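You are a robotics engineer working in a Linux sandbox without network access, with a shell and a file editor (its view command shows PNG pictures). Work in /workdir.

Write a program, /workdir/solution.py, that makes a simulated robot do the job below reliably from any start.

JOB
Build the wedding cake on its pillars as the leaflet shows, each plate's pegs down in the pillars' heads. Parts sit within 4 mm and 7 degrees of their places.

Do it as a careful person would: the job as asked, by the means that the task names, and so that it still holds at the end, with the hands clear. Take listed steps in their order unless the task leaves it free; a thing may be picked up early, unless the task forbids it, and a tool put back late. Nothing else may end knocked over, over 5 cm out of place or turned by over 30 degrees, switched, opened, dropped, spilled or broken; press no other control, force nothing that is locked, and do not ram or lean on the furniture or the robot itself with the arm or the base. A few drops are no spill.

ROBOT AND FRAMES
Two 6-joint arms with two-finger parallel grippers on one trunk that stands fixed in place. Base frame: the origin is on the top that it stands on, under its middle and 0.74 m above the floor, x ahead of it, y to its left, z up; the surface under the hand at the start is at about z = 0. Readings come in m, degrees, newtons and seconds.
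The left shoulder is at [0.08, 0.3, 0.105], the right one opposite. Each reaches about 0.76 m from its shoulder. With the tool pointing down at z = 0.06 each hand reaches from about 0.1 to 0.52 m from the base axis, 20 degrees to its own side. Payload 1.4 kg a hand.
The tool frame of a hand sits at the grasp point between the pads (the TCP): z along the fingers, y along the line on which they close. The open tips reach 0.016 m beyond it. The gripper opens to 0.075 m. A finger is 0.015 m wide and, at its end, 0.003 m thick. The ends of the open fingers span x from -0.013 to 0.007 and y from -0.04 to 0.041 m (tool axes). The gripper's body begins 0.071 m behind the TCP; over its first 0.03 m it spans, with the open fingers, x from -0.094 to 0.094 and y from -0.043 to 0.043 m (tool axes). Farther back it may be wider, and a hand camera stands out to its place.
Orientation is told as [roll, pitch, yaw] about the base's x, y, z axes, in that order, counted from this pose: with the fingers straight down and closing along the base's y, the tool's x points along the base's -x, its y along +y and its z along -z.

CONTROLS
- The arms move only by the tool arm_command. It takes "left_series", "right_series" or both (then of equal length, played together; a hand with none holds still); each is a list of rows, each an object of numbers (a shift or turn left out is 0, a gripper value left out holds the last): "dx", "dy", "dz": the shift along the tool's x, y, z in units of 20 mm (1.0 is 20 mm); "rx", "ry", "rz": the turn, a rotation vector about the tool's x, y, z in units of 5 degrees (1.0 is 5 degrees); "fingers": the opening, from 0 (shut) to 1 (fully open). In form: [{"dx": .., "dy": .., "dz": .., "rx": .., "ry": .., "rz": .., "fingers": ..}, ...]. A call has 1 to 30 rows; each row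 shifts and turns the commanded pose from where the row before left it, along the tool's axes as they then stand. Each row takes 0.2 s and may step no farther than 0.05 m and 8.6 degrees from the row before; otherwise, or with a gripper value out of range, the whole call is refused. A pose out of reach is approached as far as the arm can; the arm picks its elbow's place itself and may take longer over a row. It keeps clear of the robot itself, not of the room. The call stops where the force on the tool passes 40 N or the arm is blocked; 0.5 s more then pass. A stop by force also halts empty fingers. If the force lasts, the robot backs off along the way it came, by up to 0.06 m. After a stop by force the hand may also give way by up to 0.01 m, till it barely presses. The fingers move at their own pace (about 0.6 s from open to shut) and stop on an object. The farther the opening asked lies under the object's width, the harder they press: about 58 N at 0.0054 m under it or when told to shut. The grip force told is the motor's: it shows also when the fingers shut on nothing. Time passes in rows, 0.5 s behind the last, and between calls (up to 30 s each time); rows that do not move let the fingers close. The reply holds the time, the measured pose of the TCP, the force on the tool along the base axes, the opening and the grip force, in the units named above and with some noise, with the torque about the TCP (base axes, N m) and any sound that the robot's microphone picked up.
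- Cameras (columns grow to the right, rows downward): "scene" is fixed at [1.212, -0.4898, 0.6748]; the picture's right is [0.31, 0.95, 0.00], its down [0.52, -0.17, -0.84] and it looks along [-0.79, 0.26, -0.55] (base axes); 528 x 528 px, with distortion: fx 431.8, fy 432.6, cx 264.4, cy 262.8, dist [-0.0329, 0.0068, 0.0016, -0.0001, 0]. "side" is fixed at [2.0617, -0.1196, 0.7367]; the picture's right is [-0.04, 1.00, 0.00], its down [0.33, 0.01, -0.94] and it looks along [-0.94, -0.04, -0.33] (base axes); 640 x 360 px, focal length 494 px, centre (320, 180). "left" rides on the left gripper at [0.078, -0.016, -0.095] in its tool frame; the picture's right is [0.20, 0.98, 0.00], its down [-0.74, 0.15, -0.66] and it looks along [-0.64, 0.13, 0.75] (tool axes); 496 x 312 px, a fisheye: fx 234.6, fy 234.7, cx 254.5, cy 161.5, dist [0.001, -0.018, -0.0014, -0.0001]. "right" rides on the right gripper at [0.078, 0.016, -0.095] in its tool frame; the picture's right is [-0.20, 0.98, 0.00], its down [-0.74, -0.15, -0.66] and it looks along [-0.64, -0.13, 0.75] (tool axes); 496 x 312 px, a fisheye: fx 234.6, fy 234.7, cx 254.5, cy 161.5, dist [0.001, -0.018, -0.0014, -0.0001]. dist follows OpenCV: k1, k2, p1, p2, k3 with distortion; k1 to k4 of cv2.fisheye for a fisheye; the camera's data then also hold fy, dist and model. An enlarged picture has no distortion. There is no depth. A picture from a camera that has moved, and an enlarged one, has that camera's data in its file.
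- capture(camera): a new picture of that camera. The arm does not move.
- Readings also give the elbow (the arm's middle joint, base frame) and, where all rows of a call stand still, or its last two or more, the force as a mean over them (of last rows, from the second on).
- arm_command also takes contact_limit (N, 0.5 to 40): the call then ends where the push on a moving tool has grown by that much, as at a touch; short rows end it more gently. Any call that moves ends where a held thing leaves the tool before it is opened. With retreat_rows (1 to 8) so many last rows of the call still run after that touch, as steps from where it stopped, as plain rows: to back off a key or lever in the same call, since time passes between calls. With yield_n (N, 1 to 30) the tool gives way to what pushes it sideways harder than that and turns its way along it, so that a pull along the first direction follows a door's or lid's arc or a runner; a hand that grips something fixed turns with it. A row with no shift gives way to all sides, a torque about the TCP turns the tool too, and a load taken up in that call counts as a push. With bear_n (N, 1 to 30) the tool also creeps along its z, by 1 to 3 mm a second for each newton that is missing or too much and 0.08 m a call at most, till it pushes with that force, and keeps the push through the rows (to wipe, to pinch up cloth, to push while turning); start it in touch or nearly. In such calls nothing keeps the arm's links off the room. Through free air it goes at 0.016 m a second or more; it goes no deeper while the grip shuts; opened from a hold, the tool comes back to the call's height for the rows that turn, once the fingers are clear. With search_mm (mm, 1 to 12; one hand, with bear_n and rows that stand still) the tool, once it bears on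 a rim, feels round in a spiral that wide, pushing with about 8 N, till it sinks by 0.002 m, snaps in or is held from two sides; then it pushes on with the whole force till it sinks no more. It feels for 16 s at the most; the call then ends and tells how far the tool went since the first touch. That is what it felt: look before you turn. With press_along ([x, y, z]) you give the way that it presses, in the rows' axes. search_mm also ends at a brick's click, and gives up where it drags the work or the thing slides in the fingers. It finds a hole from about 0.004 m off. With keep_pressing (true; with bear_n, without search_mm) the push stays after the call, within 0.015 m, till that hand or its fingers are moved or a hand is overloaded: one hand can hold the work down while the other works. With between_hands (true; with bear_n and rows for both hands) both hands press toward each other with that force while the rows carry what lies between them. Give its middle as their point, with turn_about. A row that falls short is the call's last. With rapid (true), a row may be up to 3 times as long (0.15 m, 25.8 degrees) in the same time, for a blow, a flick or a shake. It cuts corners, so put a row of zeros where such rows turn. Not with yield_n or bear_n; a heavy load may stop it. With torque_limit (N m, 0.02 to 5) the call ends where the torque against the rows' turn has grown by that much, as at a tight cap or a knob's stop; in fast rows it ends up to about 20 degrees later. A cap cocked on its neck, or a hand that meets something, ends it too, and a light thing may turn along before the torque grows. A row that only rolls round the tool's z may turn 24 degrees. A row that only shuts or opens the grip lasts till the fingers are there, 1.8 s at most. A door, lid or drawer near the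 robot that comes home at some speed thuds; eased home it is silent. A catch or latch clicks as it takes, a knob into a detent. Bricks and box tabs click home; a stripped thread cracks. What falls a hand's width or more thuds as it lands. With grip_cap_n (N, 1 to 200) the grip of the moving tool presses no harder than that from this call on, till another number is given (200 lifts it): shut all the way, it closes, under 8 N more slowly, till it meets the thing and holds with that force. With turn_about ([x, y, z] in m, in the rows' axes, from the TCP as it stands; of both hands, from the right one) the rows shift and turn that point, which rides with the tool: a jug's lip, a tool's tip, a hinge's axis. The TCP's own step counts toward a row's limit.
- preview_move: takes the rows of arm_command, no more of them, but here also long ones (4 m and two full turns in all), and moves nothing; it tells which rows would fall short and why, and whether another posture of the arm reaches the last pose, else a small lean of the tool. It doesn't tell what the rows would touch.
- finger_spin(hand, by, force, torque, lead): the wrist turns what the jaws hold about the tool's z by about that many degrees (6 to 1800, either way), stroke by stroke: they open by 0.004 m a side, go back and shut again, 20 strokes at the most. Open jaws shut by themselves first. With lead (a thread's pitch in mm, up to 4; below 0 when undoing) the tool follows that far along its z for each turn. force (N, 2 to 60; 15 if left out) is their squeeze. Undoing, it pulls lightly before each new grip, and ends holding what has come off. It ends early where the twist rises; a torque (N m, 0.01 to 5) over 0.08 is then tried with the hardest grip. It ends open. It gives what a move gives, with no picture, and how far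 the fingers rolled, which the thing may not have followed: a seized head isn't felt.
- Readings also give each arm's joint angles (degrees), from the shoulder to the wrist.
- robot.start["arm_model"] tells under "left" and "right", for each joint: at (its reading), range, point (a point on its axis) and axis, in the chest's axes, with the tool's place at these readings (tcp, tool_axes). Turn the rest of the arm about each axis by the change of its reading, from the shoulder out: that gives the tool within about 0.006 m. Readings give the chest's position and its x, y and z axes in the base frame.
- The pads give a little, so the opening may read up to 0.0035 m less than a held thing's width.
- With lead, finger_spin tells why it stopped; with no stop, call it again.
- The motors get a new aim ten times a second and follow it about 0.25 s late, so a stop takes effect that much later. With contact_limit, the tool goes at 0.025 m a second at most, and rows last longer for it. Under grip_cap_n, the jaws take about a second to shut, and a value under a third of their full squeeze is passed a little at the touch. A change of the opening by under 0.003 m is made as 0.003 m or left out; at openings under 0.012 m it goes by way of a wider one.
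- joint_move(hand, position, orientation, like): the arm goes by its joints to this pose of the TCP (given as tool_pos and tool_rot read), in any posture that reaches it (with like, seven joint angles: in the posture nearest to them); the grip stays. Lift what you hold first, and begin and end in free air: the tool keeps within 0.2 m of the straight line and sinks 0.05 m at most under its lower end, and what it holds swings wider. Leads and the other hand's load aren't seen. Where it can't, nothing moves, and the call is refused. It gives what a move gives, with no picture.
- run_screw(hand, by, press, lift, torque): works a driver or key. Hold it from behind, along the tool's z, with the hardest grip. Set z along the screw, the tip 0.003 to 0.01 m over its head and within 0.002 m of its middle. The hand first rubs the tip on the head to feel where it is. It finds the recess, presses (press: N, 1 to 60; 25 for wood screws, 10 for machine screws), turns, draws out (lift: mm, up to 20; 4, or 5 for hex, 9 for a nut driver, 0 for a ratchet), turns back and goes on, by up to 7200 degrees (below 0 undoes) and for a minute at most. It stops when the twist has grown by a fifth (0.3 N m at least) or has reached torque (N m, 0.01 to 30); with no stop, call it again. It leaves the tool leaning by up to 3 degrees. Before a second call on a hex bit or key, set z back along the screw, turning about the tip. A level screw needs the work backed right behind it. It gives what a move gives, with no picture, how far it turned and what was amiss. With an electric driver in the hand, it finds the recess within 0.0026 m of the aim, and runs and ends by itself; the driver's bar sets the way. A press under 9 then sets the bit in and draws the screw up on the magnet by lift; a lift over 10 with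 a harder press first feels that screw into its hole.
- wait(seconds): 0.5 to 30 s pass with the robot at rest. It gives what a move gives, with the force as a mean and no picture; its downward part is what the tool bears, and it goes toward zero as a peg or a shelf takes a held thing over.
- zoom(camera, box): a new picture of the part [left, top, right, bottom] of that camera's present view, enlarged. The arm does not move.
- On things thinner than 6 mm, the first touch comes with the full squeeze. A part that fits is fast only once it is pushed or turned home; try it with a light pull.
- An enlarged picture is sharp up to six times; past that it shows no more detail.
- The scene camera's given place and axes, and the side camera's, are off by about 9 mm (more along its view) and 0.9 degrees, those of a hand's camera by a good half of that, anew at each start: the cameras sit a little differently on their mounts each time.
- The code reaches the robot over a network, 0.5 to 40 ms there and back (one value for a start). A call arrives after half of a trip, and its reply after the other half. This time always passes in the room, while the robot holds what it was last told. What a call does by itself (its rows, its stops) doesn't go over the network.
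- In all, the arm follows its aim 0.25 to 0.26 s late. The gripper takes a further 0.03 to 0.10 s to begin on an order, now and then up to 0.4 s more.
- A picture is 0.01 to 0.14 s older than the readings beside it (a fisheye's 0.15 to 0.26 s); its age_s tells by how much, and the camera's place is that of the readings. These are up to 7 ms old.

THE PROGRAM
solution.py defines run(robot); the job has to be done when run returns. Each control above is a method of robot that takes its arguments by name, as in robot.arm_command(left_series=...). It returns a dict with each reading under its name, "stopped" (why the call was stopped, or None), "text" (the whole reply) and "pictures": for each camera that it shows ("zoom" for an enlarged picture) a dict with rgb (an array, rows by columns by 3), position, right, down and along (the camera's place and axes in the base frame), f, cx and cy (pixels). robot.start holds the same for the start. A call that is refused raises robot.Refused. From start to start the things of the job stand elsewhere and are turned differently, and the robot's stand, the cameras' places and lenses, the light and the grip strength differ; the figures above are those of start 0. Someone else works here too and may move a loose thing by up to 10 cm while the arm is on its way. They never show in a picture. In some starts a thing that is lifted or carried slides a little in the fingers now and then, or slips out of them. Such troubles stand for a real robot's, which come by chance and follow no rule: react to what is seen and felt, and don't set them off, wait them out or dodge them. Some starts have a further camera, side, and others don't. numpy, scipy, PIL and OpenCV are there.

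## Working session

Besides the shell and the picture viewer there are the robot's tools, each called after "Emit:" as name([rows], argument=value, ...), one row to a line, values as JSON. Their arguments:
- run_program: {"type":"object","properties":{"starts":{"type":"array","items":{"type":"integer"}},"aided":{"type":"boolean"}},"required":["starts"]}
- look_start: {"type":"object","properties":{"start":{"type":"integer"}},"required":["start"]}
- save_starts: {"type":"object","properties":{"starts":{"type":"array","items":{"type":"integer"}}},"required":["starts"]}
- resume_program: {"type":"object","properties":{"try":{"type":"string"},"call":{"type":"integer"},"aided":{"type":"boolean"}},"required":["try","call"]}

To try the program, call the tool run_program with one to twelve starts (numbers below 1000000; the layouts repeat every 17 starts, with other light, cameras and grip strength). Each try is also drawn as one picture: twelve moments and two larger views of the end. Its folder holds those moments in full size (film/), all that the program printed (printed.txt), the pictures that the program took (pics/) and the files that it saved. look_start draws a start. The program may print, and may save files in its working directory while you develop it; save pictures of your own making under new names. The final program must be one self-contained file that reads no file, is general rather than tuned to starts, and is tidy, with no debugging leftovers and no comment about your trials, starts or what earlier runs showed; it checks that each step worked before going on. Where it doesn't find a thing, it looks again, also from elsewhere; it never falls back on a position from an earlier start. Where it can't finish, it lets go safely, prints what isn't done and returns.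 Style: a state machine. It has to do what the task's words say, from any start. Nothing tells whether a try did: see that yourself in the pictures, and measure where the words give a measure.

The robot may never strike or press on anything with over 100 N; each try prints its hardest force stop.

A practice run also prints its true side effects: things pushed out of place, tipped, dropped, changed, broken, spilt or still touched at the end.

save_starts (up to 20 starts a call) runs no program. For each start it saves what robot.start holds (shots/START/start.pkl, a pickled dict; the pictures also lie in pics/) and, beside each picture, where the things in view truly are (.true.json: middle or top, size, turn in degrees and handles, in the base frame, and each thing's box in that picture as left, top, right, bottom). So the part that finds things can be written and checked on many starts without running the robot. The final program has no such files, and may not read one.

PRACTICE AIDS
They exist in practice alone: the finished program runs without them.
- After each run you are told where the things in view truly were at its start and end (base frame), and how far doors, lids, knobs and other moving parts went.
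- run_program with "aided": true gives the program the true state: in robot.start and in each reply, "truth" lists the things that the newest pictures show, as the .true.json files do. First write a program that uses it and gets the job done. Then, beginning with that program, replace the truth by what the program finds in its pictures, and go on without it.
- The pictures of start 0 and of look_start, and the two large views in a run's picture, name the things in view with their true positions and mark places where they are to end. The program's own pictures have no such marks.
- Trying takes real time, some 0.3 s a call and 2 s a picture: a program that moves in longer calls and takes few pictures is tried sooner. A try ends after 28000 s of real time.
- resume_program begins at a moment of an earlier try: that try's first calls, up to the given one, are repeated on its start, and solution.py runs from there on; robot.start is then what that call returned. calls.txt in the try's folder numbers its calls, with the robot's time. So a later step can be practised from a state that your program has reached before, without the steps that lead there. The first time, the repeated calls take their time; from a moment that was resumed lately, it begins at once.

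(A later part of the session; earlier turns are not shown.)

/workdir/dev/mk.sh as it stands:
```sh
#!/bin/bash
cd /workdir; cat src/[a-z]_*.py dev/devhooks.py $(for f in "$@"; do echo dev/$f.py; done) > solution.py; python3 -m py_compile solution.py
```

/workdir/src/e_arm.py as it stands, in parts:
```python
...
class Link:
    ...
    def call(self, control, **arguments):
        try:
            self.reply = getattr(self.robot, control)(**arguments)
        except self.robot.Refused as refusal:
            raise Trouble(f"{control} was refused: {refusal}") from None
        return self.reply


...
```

```bash
cd /workdir && cat src/j_job.py dev/devhooks.py dev/trace.py dev/fake.py dev/t15.py dev/lib.py
```

```text
# ---------------------------------------------------------------- the job

class State(enum.Enum):
    BEGIN, SURVEY, CALIBRATE, CHOOSE, PICK, PINCH, HAND_OVER, SEAT, CHECK, INSPECT, RECOVER, GIVE_UP, END = range(13)


class Job:
    """The state machine. Each state is the method of its name, which returns the next state."""

    PATIENCE = 5        # troubles in one step before the job is given up

    def __init__(self, robot):
        link = Link(robot)
        self.arms = [Arm(link, "right"), Arm(link, "left")]
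        self.eyes = Eyes(link, self.arms)
        self.world = World(self.eyes)
        self.pilots = [Pilot(self.world, *self.arms), Pilot(self.world, *self.arms[::-1])]
        bottom, middle, top = self.world.tiers
        self.steps = [Step(POSY, bottom, BOTTOM.sockets[3]),
                      *[Step(TALL, bottom, socket) for socket in BOTTOM.sockets[:3]],
                      Step(MIDDLE, bottom, (BOTTOM.height + TALL.height - MIDDLE.depth) * Z),
                      *[Step(SHORT, middle, socket) for socket in MIDDLE.sockets],
                      Step(TOP, middle, (MIDDLE.height + SHORT.height - TOP.depth) * Z),
                      Step(HEART, top, TOP.sockets[0])]
        self.done = []              # the thing that each finished step has set
        self.calibrated = []
        self.pilot = self.thing = None
        self.troubles = 0

    @property
    def step(self):
        return self.steps[len(self.done)]

    def run(self):
        state = State.BEGIN
        while state is not State.END:
            try:
                state = getattr(self, state.name.lower())()
            except Trouble as trouble:
                print(f"Trouble in {state.name}: {trouble}.")
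                self.troubles += 1
                state = State.RECOVER if self.troubles <= self.PATIENCE else State.GIVE_UP

    # ---- finding everything

    def begin(self):
        """Lifts both hands out of the view and levels the scene camera on the tiers."""
        for pilot in self.pilots:
            if origin(pilot.arm.pose)[2] < 0.16:
                pilot.arm.shift(raised(pilot.arm.pose, 60 * MM) @ turn(Y, -10 * DEG), 20 * MM)
            pilot.park()
        sightings = [self.world.find(tier)[1] for tier in self.world.tiers]
        sightings = {tier: found for tier, found in zip(self.world.tiers, sightings) if sure(found)}
        if not sightings:
            raise Trouble("the scene camera shows no tier")
        for tier, pose in zip(sightings, self.world.level_scene_camera(list(sightings.values()))):
            tier.put(standing(origin(pose) * [1, 1, 0], yaw_of(pose)))
        return State.SURVEY

    def locate(self, thing):
        """Finds a thing on the table anew; tells whether it is where it was."""
        before = thing.local
        if before is not None:
            view, found = self.world.measure(thing, None, 6 * MM, FIRM)
        if before is None or not sure(found):
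            view, found = self.world.find(thing)
        if not sure(found):
            raise Trouble(f"the {thing.kind.name} is not to be seen")
        pose = lying(view, found.pose)
        if before is not None:
            pose = standing(origin(pose), yaw_of(before) + wrap(yaw_of(pose) - yaw_of(before), thing.kind.symmetry))
        thing.put(pose)
        return before is not None and apart(before, pose)[0] < 2 * MM and apart(before, pose)[1] < 1 * DEG

    def survey(self):
        for pilot in self.pilots:
            pilot.park()
        for thing in self.world.things:
            if thing.carrier is None:
                self.locate(thing)
        return State.CALIBRATE if len(self.calibrated) < len(self.pilots) else State.CHOOSE

    def calibrate(self):
        """Looks at the bottom tier and at the fingers from many postures of one arm."""
        pilot, bottom = self.pilots[len(self.calibrated)], self.world.tiers[0]
        arm, tier_views, finger_views = pilot.arm, 0, 0
        arm.calibration = Calibration(arm.kinematics)
        for q in pilot.lookouts(bottom.middle + 25 * MM * Z, 8):
            pilot.travel(q, FULL_OPENING)
            arm.rest()
            view, found = self.world.measure(bottom, arm, (25 if tier_views else 50) * MM, [0.1] * 3 + [0.02] * 3)
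            if sure(found):
                arm.calibration.add(view, found, bottom.pose)
                tier_views += 1
            if finger_views < 3:
                view = self.eyes.look(arm, origin(arm.pose), 55 * MM)
                view.solids = []
                found = fit([view], finger_edges(arm.opening), arm.pose, [0.01] * 3 + [0.004] * 3, (24, 16, 10, 6, 3, 2))
                if found.support > 0.6:
                    arm.calibration.add(view, found)
                    finger_views += 1
        pilot.park()
        if not self.locate(bottom):
            raise Trouble("the bottom tier was moved during the calibration")
        if tier_views < 6 or not finger_views:
            raise Trouble(f"the {arm.side} hand's camera showed too little for a calibration")
        self.calibrated.append(pilot)
        return State.SURVEY

    def choose(self):
        if len(self.done) == len(self.steps):
            return State.INSPECT
        return State.PINCH if isinstance(self.step.kind, Tier) else State.PICK

    def sight(self, thing, arm, span=10 * MM):
        """Takes over a standing thing's pose as the hand's camera sees it."""
        found = self.world.measure(thing, arm, span, [0.01, 0.01, 0.1, 0.01, 0.01, 0.005])[1]
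        if not sure(found):
            raise Trouble(f"the {thing.kind.name} is not where it was")
        thing.put(found.pose, thing.carrier)

    def sight_held(self, thing, arm):
        found = self.world.measure_held(thing, arm)[1]
        if not sure(found):
            raise Trouble(f"the {thing.kind.name} is not to be seen in the fingers")
        thing.put(found.pose, arm)

    # ---- taking a thing up

    def grasp(self, arm, thing, width, force):
        arm.rest(6, opening=0, grip_cap_n=force)
        if not -4.5 * MM < arm.opening - width < 3 * MM:
            raise Trouble(f"the fingers did not close on the {thing.kind.name}")
        thing.put(thing.pose, arm)

    def pick(self):
        """Draws a small part out of its block."""
        free = [part for part in self.world.parts if part.kind is self.step.kind and part not in self.done]
        _, self.pilot, self.thing, grip = plan_pick(self.pilots, self.step, free)
        arm, part, hold = self.pilot.arm, self.thing, self.step.kind.hold
        self.pilot.go(raised(part.pose @ grip, 70 * MM), hold.width + SPARE_OPENING)
        arm.settle(raised(part.pose @ grip, 70 * MM), tries=1)
        arm.rest()
        self.sight(part.carrier, arm)
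        tool = part.pose @ grip
        self.approach(arm, raised(tool, np.array([35, 12, 0]) * MM))
        self.grasp(arm, part, hold.width, hold.force)
        arm.shift(raised(tool, 30 * MM), 6 * MM)
        arm.shift(raised(tool, 70 * MM))
        arm.rest()
        self.sight_held(part, arm)
        return State.SEAT

    @staticmethod
    def approach(arm, poses):
        """Goes through the poses, trimming at each, and comes to rest at the last."""
        for pose in poses:
            arm.shift(pose, 8 * MM)
            arm.settle(pose, tries=1)
        arm.settle(poses[-1], tries=2)

    def pinch(self):
        """Pinches a tier's plate on the table and lifts it level."""
        self.pilot, self.thing = self.pilots[0], next(t for t in self.world.tiers if t.kind is self.step.kind)
        arm, tier = self.pilot.arm, self.thing
        grip, ahead, rise = plan_pinch(self.pilot, tier)
        slope = np.arcsin(-grip[2, 2])
        self.pilot.go(raised(backed(tier.pose @ grip, 22 * MM), 90 * MM), pinch_opening(slope))
        self.approach(arm, [raised(backed(tier.pose @ grip, 22 * MM), 30 * MM)])
        arm.rest()
        before = tier.pose
        self.sight(tier, arm)
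        tool = frame(origin(tier.pose) - origin(before)) @ before @ grip
        self.approach(arm, [raised(backed(tool, 22 * MM), 6 * MM), backed(tool, 20 * MM), backed(tool, 8 * MM), tool])
        arm.rest(3, opening=0, grip_cap_n=200)
        if not 2.5 * MM < arm.opening < 12 * MM:
            raise Trouble(f"the fingers did not close on the {tier.kind.name}'s plate")
        way = lifting(tool, ahead, rise, np.linspace(0, 1, 25)[1:])
        tier.carrier, tier.local = arm, inv(way[-1]) @ frame(origin(way[-1]) - origin(tool)) @ tier.pose
        arm.play([arm.reading_for(pose) for pose in way])
        arm.rest()
        self.sight_lifted(tier, arm)
        return State.HAND_OVER

    def sight_lifted(self, tier, arm):
        """Finds how a tier has come to lie in the fingers, and from its pegs how it is turned."""
        tool = arm.pose
        centre = origin(tier.pose) - tool[:3, 1] * ((origin(tier.pose) - origin(tool)) @ tool[:3, 1])
        upright = frame(centre) @ frame(rotation=tier.pose[:3, :3]) @ frame(-(tier.kind.under + tier.kind.deck) / 2 * Z)
        view, found = self.world.measure(tier, arm, 15 * MM, LOOSE, upright)
        if not sure(found):
            raise Trouble(f"the {tier.kind.name} is not to be seen in the fingers")
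        turns = np.arange(-60, 60, 2) * DEG if tier.kind is TOP else np.arange(-10, 11, 2) * DEG
        start = search(view, lambda at: view.visible(tier.kind.marks, at), found.pose @ turn(Z, turns), np.zeros((1, 3)), 1 * MM)[0]
        tier.put(fit([view], tier.kind.edges, start, LOOSE).pose, arm)

    def hand_over(self):
        """Passes the tier to the other arm, which can hold it level above the cake."""
        giver, tier = self.pilot, self.thing
        taker = next(pilot for pilot in self.pilots if pilot is not giver)
        place, grip = plan_handover(giver, taker, self.step, tier)
        giver.go(place @ inv(tier.local))
        giver.arm.rest()
        self.sight_held(tier, giver.arm)
        taker.go(tier.pose @ grip @ frame(-55 * MM * Z), RIM_OPENING)
        for back in (55 * MM, 24 * MM):
            self.approach(taker.arm, [tier.pose @ grip @ frame(-back * Z)])
            taker.arm.rest()
            self.sight(tier, taker.arm)
        self.approach(taker.arm, tier.pose @ grip @ frame(np.outer([-10 * MM, 0], Z)))
        self.grasp(taker.arm, tier, tier.kind.deck - tier.kind.under, 200)
        self.pilot = taker
        giver.arm.rest(3, opening=RIM_OPENING)
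        giver.arm.shift(giver.arm.pose @ frame(-50 * MM * Z))
        giver.park()
        return State.SEAT

    # ---- setting a thing down

    def seat(self):
        """Carries the thing over its seat, lines it up under the hand's camera and lets it down."""
        arm, thing, step = self.pilot.arm, self.thing, self.step
        cost, seat = best_seat(self.pilot, step, thing, inv(thing.local))
        if not np.isfinite(cost):
            raise Trouble(f"the {thing.kind.name}'s seat cannot be reached")

        def tool(height):
            return step.carrier.pose @ raised(seat, height) @ inv(thing.local)

        self.pilot.go(tool(thing.kind.depth + 40 * MM))
        for gap in (25 * MM, 5 * MM, 5 * MM, 5 * MM):
            self.approach(arm, [tool(thing.kind.depth + gap)])
            arm.rest()
            self.sight(step.carrier, arm)
            self.sight_held(thing, arm)
            if not thing.kind.symmetry:
                seat = seat @ turn(Z, yaw_of(inv(step.carrier.pose @ seat) @ thing.pose))
            off, askew = apart(step.carrier.pose @ raised(seat, thing.kind.depth + 5 * MM), thing.pose)
            if off < 1.5 * MM and askew < 1.5 * DEG:
                break
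        self.approach(arm, [tool(thing.kind.depth * share + 1 * MM) for share in (0.8, 0.4, 0)])
        thing.put(step.carrier.pose @ seat, step.carrier)
        if isinstance(thing.kind, Tier):
            arm.rest(3, opening=RIM_OPENING)
            arm.shift(arm.pose @ frame(-50 * MM * Z))
        else:
            arm.rest(3, opening=thing.kind.hold.width + SPARE_OPENING)
            arm.shift(raised(arm.pose, 60 * MM))
        return State.CHECK

    def check(self):
        """Makes sure with the hand's camera that the thing sits in its place."""
        arm, thing = self.pilot.arm, self.thing
        arm.rest()
        self.sight(thing.carrier, arm)
        found = self.world.measure(thing, arm, 4 * MM, [0.03, 0.03, 0.05, 0.003, 0.003, 0.003])[1]
        off, askew = apart(found.pose, thing.pose)
        if not sure(found) or off > 3 * MM or askew > 5 * DEG:
            raise Trouble(f"the {thing.kind.name} does not sit in its place")
        if isinstance(thing.kind, Tier):
            thing.put(found.pose, thing.carrier)
        self.done.append(thing)
        self.troubles = 0
        return State.SURVEY

    def inspect(self):
        print("The cake is built.")
        return State.END

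    def recover(self):
        return State.GIVE_UP

    def give_up(self):
        print("Not done: " + ", ".join(step.kind.name for step in self.steps[len(self.done):]))
        return State.END


def run(robot):
    Job(robot).run()


# ---- dev hooks
import json as _json, pickle as _pickle, time as _time
from PIL import Image as _Image
np.set_printoptions(precision=4,suppress=True,linewidth=200)
_LOG=open('log.txt','w')
def log(*a): print(*a,file=_LOG); _LOG.flush()
def save(name,view,arm=None,truth=None):
    _Image.fromarray(view.image.astype(np.uint8)).save(name+'.png')
    d=dict(f=view.focal,cx=view.centre[0]+.5,cy=view.centre[1]+.5,pose=view.pose.tolist(),truth=truth)
    if arm: d.update(tool=arm.pose.tolist(),reading=arm.reading.tolist(),opening=arm.opening,errors=arm.calibration.errors.tolist())
    _json.dump(d,open(name+'.json','w'))
def overlay(view,items,scale=1):
    im=cv2.resize(view.image.astype(np.uint8),None,fx=scale,fy=scale,interpolation=cv2.INTER_CUBIC)
    for shape,pose in items:
        e=view.visible(shape,pose)
        if len(e.points):
            for u in view.trace(e,pose)[0]: cv2.circle(im,(int(((u[0]+.5)*scale-.5)*16),int(((u[1]+.5)*scale-.5)*16)),12,(255,0,0),-1,cv2.LINE_AA,4)
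    return im
def fmt(T): return f'{np.round(origin(T)*1e3,1)} yaw {np.degrees(yaw_of(T)):.1f} lean {np.degrees(lean_of(T)):.2f}'
def diff(A,B):
    return f'{np.round((origin(A)-origin(B))*1e3,1)} {np.round(np.degrees(Rotation.from_matrix(A[:3,:3]@B[:3,:3].T).as_rotvec()),2)}'
def show(arm,tag=''):
    r=arm.link.reply;s=arm.side; log(tag,s,'t',r['time'],'p',np.round(origin(arm.pose)*1e3,1),'read-cmd',diff(arm.reading,arm.command),'F',r[s+'_force'],'T',r[s+'_torque'],'w',r[s+'_grip_width'],r[s+'_finger_force'],r['stopped'] or '')

_N=[0];_ST=[''];_J=[None];_TR={}
def _tname(k): return k.name.replace(' tier',' cake tier').replace(' pillar',' cake pillar')
def _wrap(cls,name,after):
    f=getattr(cls,name)
    def g(*a,**k):
        r=f(*a,**k);after(r,*a,**k);return r
    setattr(cls,name,g)
def _pic(tag,view,shape,pose):
    _N[0]+=1;n=f'{_N[0]:03d}_{_ST[0]}_{tag}'.replace(' ','_');_Image.fromarray(overlay(view,[(shape,pose)])).save(n+'.jpg',quality=85)
    if KEEP: _pickle.dump((view.image.astype(np.uint8),view.focal,view.centre,view.pose,[(type(s).__name__,tuple(s)) for s in view.solids],pose),open(n+'.pkl','wb'))
    return n
KEEP=True
def _truth(thing,pose):
    c=[t for t in _J[0].eyes.link.reply.get('truth',[]) if t['name']==_tname(thing.kind)]
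    if not c: return ''
    m=origin(pose@frame(thing.kind.middle));t=min(c,key=lambda t:norm(np.array(t['centre'])-m))
    return f"TRUE {np.round((m-t['centre'])*1e3)} yaw {t['yaw']} tilt {t['tilt']}"
def _measured(r,w,thing,arm,*a,**k):
    v,F=r;n=_pic(thing.kind.name+'_'+(arm.side if arm else 'scene'),v,w.shape(thing),F.pose)
    log('  ',n,f's={F.support:.2f} n={F.count}',fmt(F.pose),'' if thing.root.local is None else 'd '+diff(F.pose,thing.pose),_truth(thing,F.pose),('inhand %s'%np.round(origin(inv(arm.pose)@F.pose)*1e3,1)) if arm and thing.carrier is arm else '')
_wrap(World,'measure',_measured);_wrap(World,'measure_held',_measured)
def _added(r,c,view,found,target=None):
    if target is None: log('    fingers',_pic('fingers',view,finger_edges(.075),found.pose),round(found.support,2),np.round(c.errors[:6]*1e3,1))
_wrap(Calibration,'add',_added)
_play=Arm.play
def _p(s,commands,opening=None,**o):
    try: _play(s,commands,opening,**o)
    finally:
        if VERBOSE or s.link.reply['stopped'] or 'sound' in s.link.reply['text'] or 'heard' in s.link.reply['text']: show(s,f'      play{len(commands)} {"" if opening is None else round(opening*1e3)}')
        if s.link.reply['stopped'] or 'thud' in s.link.reply['text']: log(s.link.reply['text'])
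VERBOSE=True
Arm.play=_p
def _state(name):
    f=getattr(Job,name)
    def g(s):
        _J[0]=s;_ST[0]=name;t0=_time.process_time();log('==',name,len(s.done),'t',s.eyes.link.reply['time'],'cpu',round(t0))
        try: return f(s)
        except Trouble as e: log('!! TROUBLE',name,e);raise
    setattr(Job,name,g)
for _s in State:
    if _s is not State.END: _state(_s.name.lower())
_wrap(Pilot,'route',lambda r,p,*a:log('    route',p.arm.side,len(r),np.degrees(r[-1]).round()))
_pp=plan_pinch
def plan_pinch(*a):
    r=_pp(*a);log('    PINCH slope',np.degrees(np.arcsin(-r[0][2,2])).round(),'up',r[0][2,1].round(1),r[1:]);return r
from lib import *
class Fake:
    Refused=KeyError
    def __init__(s,n): s.start=start(n);s.n=n;s.zooms=0
    def zoom(s,camera,box):
        L=s.start['pictures'][camera];l,t,r,b=box;s.zooms+=1
        K=np.array([[L['f'],0,L['cx']-.5],[0,L.get('fy',L['f']),L['cy']-.5],[0,0,1]]);D=np.array(L.get('dist',np.zeros(5)))
        c=np.array([((l+r)/2-L['cx'])/L['f'],((t+b)/2-L['cy'])/L['f'],1]);c/=norm(c)
        x=unit(np.cross(Y,c));R=np.array([x,np.cross(c,x),c]);f=L['f']*528/max(r-l,b-t)/c[2]
        mx,my=cv2.initUndistortRectifyMap(K,D,R,np.array([[f,0,263.5],[0,f,263.5],[0,0,1]]),(528,528),cv2.CV_32FC1)
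        A=R@np.array([L['right'],L['down'],L['along']])
        return {**s.start,'pictures':{'zoom':dict(rgb=cv2.remap(L['rgb'],mx,my,cv2.INTER_CUBIC,borderMode=cv2.BORDER_REPLICATE),position=L['position'],right=A[0],down=A[1],along=A[2],f=f,cx=264,cy=264)}}
TN=lambda n:n.replace(' tier',' cake tier').replace(' pillar',' cake pillar')
def tpose(t): return standing(np.array(t['centre'])*[1,1,0],np.radians(t['yaw']))
from fake import *
import time
def setq(L,arm,q):
    T=arm.kinematics.forward(q);L.reply={**L.reply,arm.side+'_tool_pos':origin(T),arm.side+'_tool_rot':Rotation.from_matrix((T@turn(Y,-np.pi))[:3,:3]).as_euler('xyz',degrees=True)};arm.command=arm.reading
def world(n,seed=None):
    R=Fake(n);L=Link(R);arms=[Arm(L,s) for s in('right','left')];W=World(Eyes(L,arms));t=truth(n)
    for th in W.things[:6]: th.put(tpose(t[TN(th.kind.name)][0]))
    if seed is not None:
        rng=np.random.default_rng(seed);th=W.things[rng.integers(5)];P=th.pose
        while 1:
            th.put(frame(rng.uniform(.04,.1)*radial(np.array(rng.uniform(0,7))))@P@turn(Z,rng.uniform(-.3,.3)))
            b=th.solids()[-1];pts=b.rims() if b.round else apply(b.pose,(grid([-1,-.5,0,.5,1],[-1,0,1],[-1,1]).T*b.half))
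            if clearance(pts,0,W.solids(W.group(th))+[World.MAST,post(.07,0,1,np.array([.06,-.3,0]))])>.005 and (pts[:,0]+pts[:,1]).max()<.49: break
        print('moved',th.kind.name,diff(th.pose,P))
    for a in arms: setq(L,a,Pilot.PARKED)
    return L,arms,W,[Pilot(W,*arms),Pilot(W,*arms[::-1])]
def steps(W):
    b,m,t=W.tiers
    return [Step(POSY,b,BOTTOM.sockets[3])]+[Step(TALL,b,s) for s in BOTTOM.sockets[:3]]+[Step(MIDDLE,b,(BOTTOM.height+TALL.height-MIDDLE.under)*Z)]+[Step(SHORT,m,s) for s in MIDDLE.sockets]+[Step(TOP,m,(MIDDLE.height+SHORT.height-TOP.under)*Z),Step(HEART,t,TOP.sockets[0])]
def hd(T): return np.degrees(np.arctan2(T[1,2],T[0,2])).round()
def sim(n,seed=None):
    L,arms,W,P=world(n,seed);t0=time.time();o=[]
    def go(p,T,w=.03):
        q=p.arm.calibration.joints(T) if T.shape==(4,4) else T;r=p.route(q,w);setq(L,p.arm,q);return len(r)
    for st in steps(W):
      try:
        if isinstance(st.kind,Tier):
            th=[x for x in W.tiers if x.kind is st.kind][0];G,ah,ri=plan_pinch(P[0],th);T=th.pose@G
            q=arms[0].calibration.joints(T);gap=clearance(*arms[0].calibration.spheres(q),P[0].obstacles()+[World.TABLE])
            k=[go(P[0],raised(backed(T,.022),.09))]
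            E=lifting(T,ah,ri,[1])[0];setq(L,arms[0],arms[0].calibration.joints(E));th.carrier=arms[0];th.local=inv(level_grip(st.kind,np.arctan2(G[1,2],G[0,2]),np.sign(G[2,1])*np.sign(pointing(0,1.5,1.5)[2,1])*np.pi/2))
            H,G2=plan_handover(P[0],P[1],st,th);k+=[go(P[0],H@inv(th.local)),go(P[1],H@G2@frame(-.05*Z))];setq(L,arms[1],arms[1].calibration.joints(H@G2));setq(L,arms[0],arms[0].calibration.joints(arms[0].pose@frame(-.05*Z)));hr=hd(arms[0].pose);th.put(H,arms[1]);k+=[go(P[0],Pilot.PARKED)]
            c,S=best_seat(P[1],st,th,G2);k+=[go(P[1],raised(st.carrier.pose@S@G2,.05))];th.carrier,th.local=st.carrier,S;setq(L,arms[1],arms[1].calibration.joints(th.pose@G2@frame(-.05*Z)));k+=[go(P[1],Pilot.PARKED)]
            o.append(f'\n   {st.kind.name} e{np.degrees(np.arcsin(-T[2,2])):.0f} h{hd(T)} gap{gap*1e3:.0f} lift{ah},{ri} at{origin(H).round(2)} {hr} {hd(H@G2)} seat {c:.1f} {np.degrees(yaw_of(S)):.0f} h{hd(th.pose@G2)} up{G2[2,1]:.0f} {k} ')
        else:
            pk=plan_pick(P,st,[x for x in W.parts if x.kind is st.kind and isinstance(x.carrier.kind,Block)]);p=pk.pilot;th=pk.thing;k=[go(p,raised(th.pose@pk.grip,.07))]
            th.carrier,th.local=p.arm,inv(pk.grip);c,S=best_seat(p,st,th,pk.grip);k+=[go(p,raised(st.carrier.pose@S@pk.grip,.062))];th.carrier,th.local=st.carrier,S;k+=[go(p,Pilot.PARKED)]
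            o.append(f'{st.kind.name[0]}:{p.arm.side[0]}{180-np.degrees(lean_of(pk.grip)):.0f}/{pk.cost:.1f}/{sum(k)}'+(f' yaw{np.degrees(yaw_of(S)):.0f}' if st.kind is HEART else ''))
      except Trouble as e: o.append(f'FAIL {st.kind.name} {e}');break
    print(n,f'{time.time()-t0:.0f}s',*o,flush=True)
if __name__=='__main__':
    for a in sys.argv[1:]: sim(*map(int,a.split(':')))
import glob,json,pickle,sys
from PIL import Image
_src=''.join(open(f).read() for f in sorted(glob.glob('/workdir/src/[a-z]_*.py')))
open('/tmp/_all.py','w').write(_src)
exec(compile(_src,'/tmp/_all.py','exec'))
np.set_printoptions(precision=4,suppress=True,linewidth=200)
def start(s): return pickle.load(open(f'/workdir/shots/{s}/start.pkl','rb'))
def truth(s):
    d={}
    for f in sorted(glob.glob(f'/workdir/shots/{s}/pics/000_*.true.json')):
        for t in json.load(open(f))['things']: d[(t['name'],tuple(np.round(t['centre'],3)))]=t
    o={}
    for t in d.values(): o.setdefault(t['name'],[]).append(t)
    return o
def load(n):
    n=n[:-4] if n.endswith('.png') else n
    d=json.load(open(n+'.json'))
    d['rgb']=np.array(Image.open(n+'.png').convert('RGB'));return d
def mont(out,n,ims):
    ims=[Image.open(f).convert('RGB') if isinstance(f,str) else Image.fromarray(f) for f in ims]
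    w=max(i.width for i in ims); h=max(i.height for i in ims)
    W=Image.new('RGB',(w*n,h*((len(ims)+n-1)//n)))
    for j,im in enumerate(ims): W.paste(im,((j%n)*w,(j//n)*h))
    W.save(out)
import os
_d=os.getcwd();os.chdir('/tmp');exec(open('/workdir/dev/devhooks.py').read());os.chdir(_d)
def lview(n):
    d=load(n);v=View(d,np.array(d['pose']) if 'pose' in d else stated_pose(d));v.d=d;return v
```

View /workdir/start0/pics/000_scene.png

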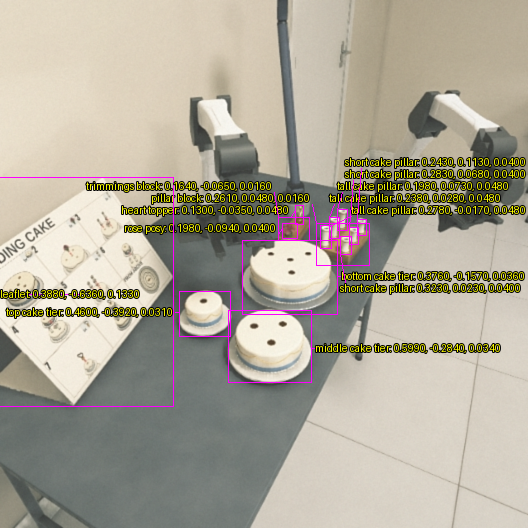

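```bash
cd /workdir && python3 - <<'E'
s=open('src/e_arm.py').read()
s=s.replace("""            self.reply = getattr(self.robot, control)(**arguments)
""","""            self.reply = {**self.reply, **getattr(self.robot, control)(**arguments)}
""")
open('src/e_arm.py','w').write(s)
E
dev/mk.sh trace
```

```text
(no output)
```

Emit:
run_program(starts=[13], aided=true)

```text
start 13: the program ran to its end; ended at 636 s after 618 calls; force stops 0; side effects: none; picture: runs/012_start13/film.png
truly, at the start (base frame, m): bottom cake tier middle [0.382, -0.122, 0.036], turned 134.0 degrees; middle cake tier middle [0.58, -0.257, 0.034], turned 139.0 degrees; top cake tier middle [0.426, -0.36, 0.031], turned 136.0 degrees; tall cake pillar middle [0.29, 0.031, 0.048], turned -40.0 degrees; tall cake pillar middle [0.244, 0.069, 0.048], turned -40.0 degrees; tall cake pillar middle [0.198, 0.108, 0.048], turned -40.0 degrees; short cake pillar middle [0.328, 0.077, 0.04], turned -40.0 degrees; short cake pillar middle [0.282, 0.115, 0.04], turned -40.0 degrees; short cake pillar middle [0.236, 0.154, 0.04], turned -40.0 degrees; rose posy middle [0.178, -0.05, 0.04], turned -78.0 degrees; heart topper middle [0.159, 0.038, 0.048], turned 102.0 degrees; pillar block middle [0.263, 0.092, 0.016], turned 140.0 degrees; leaflet middle [0.386, -0.644, 0.133], turned 151.0 degrees; trimmings block middle [0.169, -0.006, 0.016], turned 102.0 degrees
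truly, at the end (base frame, m): bottom cake tier middle [0.382, -0.122, 0.036], turned 134.0 degrees; middle cake tier middle [0.381, -0.121, 0.15], turned 134.0 degrees; top cake tier middle [0.381, -0.12, 0.242], turned -105.0 degrees; tall cake pillar middle [0.342, -0.16, 0.089], turned -81.0 degrees; tall cake pillar middle [0.434, -0.137, 0.089], turned -87.0 degrees; tall cake pillar middle [0.368, -0.068, 0.089], turned -58.0 degrees; short cake pillar middle [0.372, -0.088, 0.192], turned -68.0 degrees; short cake pillar middle [0.356, -0.144, 0.192], turned -87.0 degrees; short cake pillar middle [0.414, -0.129, 0.192], turned -106.0 degrees; rose posy middle [0.381, -0.123, 0.081], turned -105.0 degrees; heart topper middle [0.38, -0.119, 0.289], turned 46.0 degrees
The cake is built.
```

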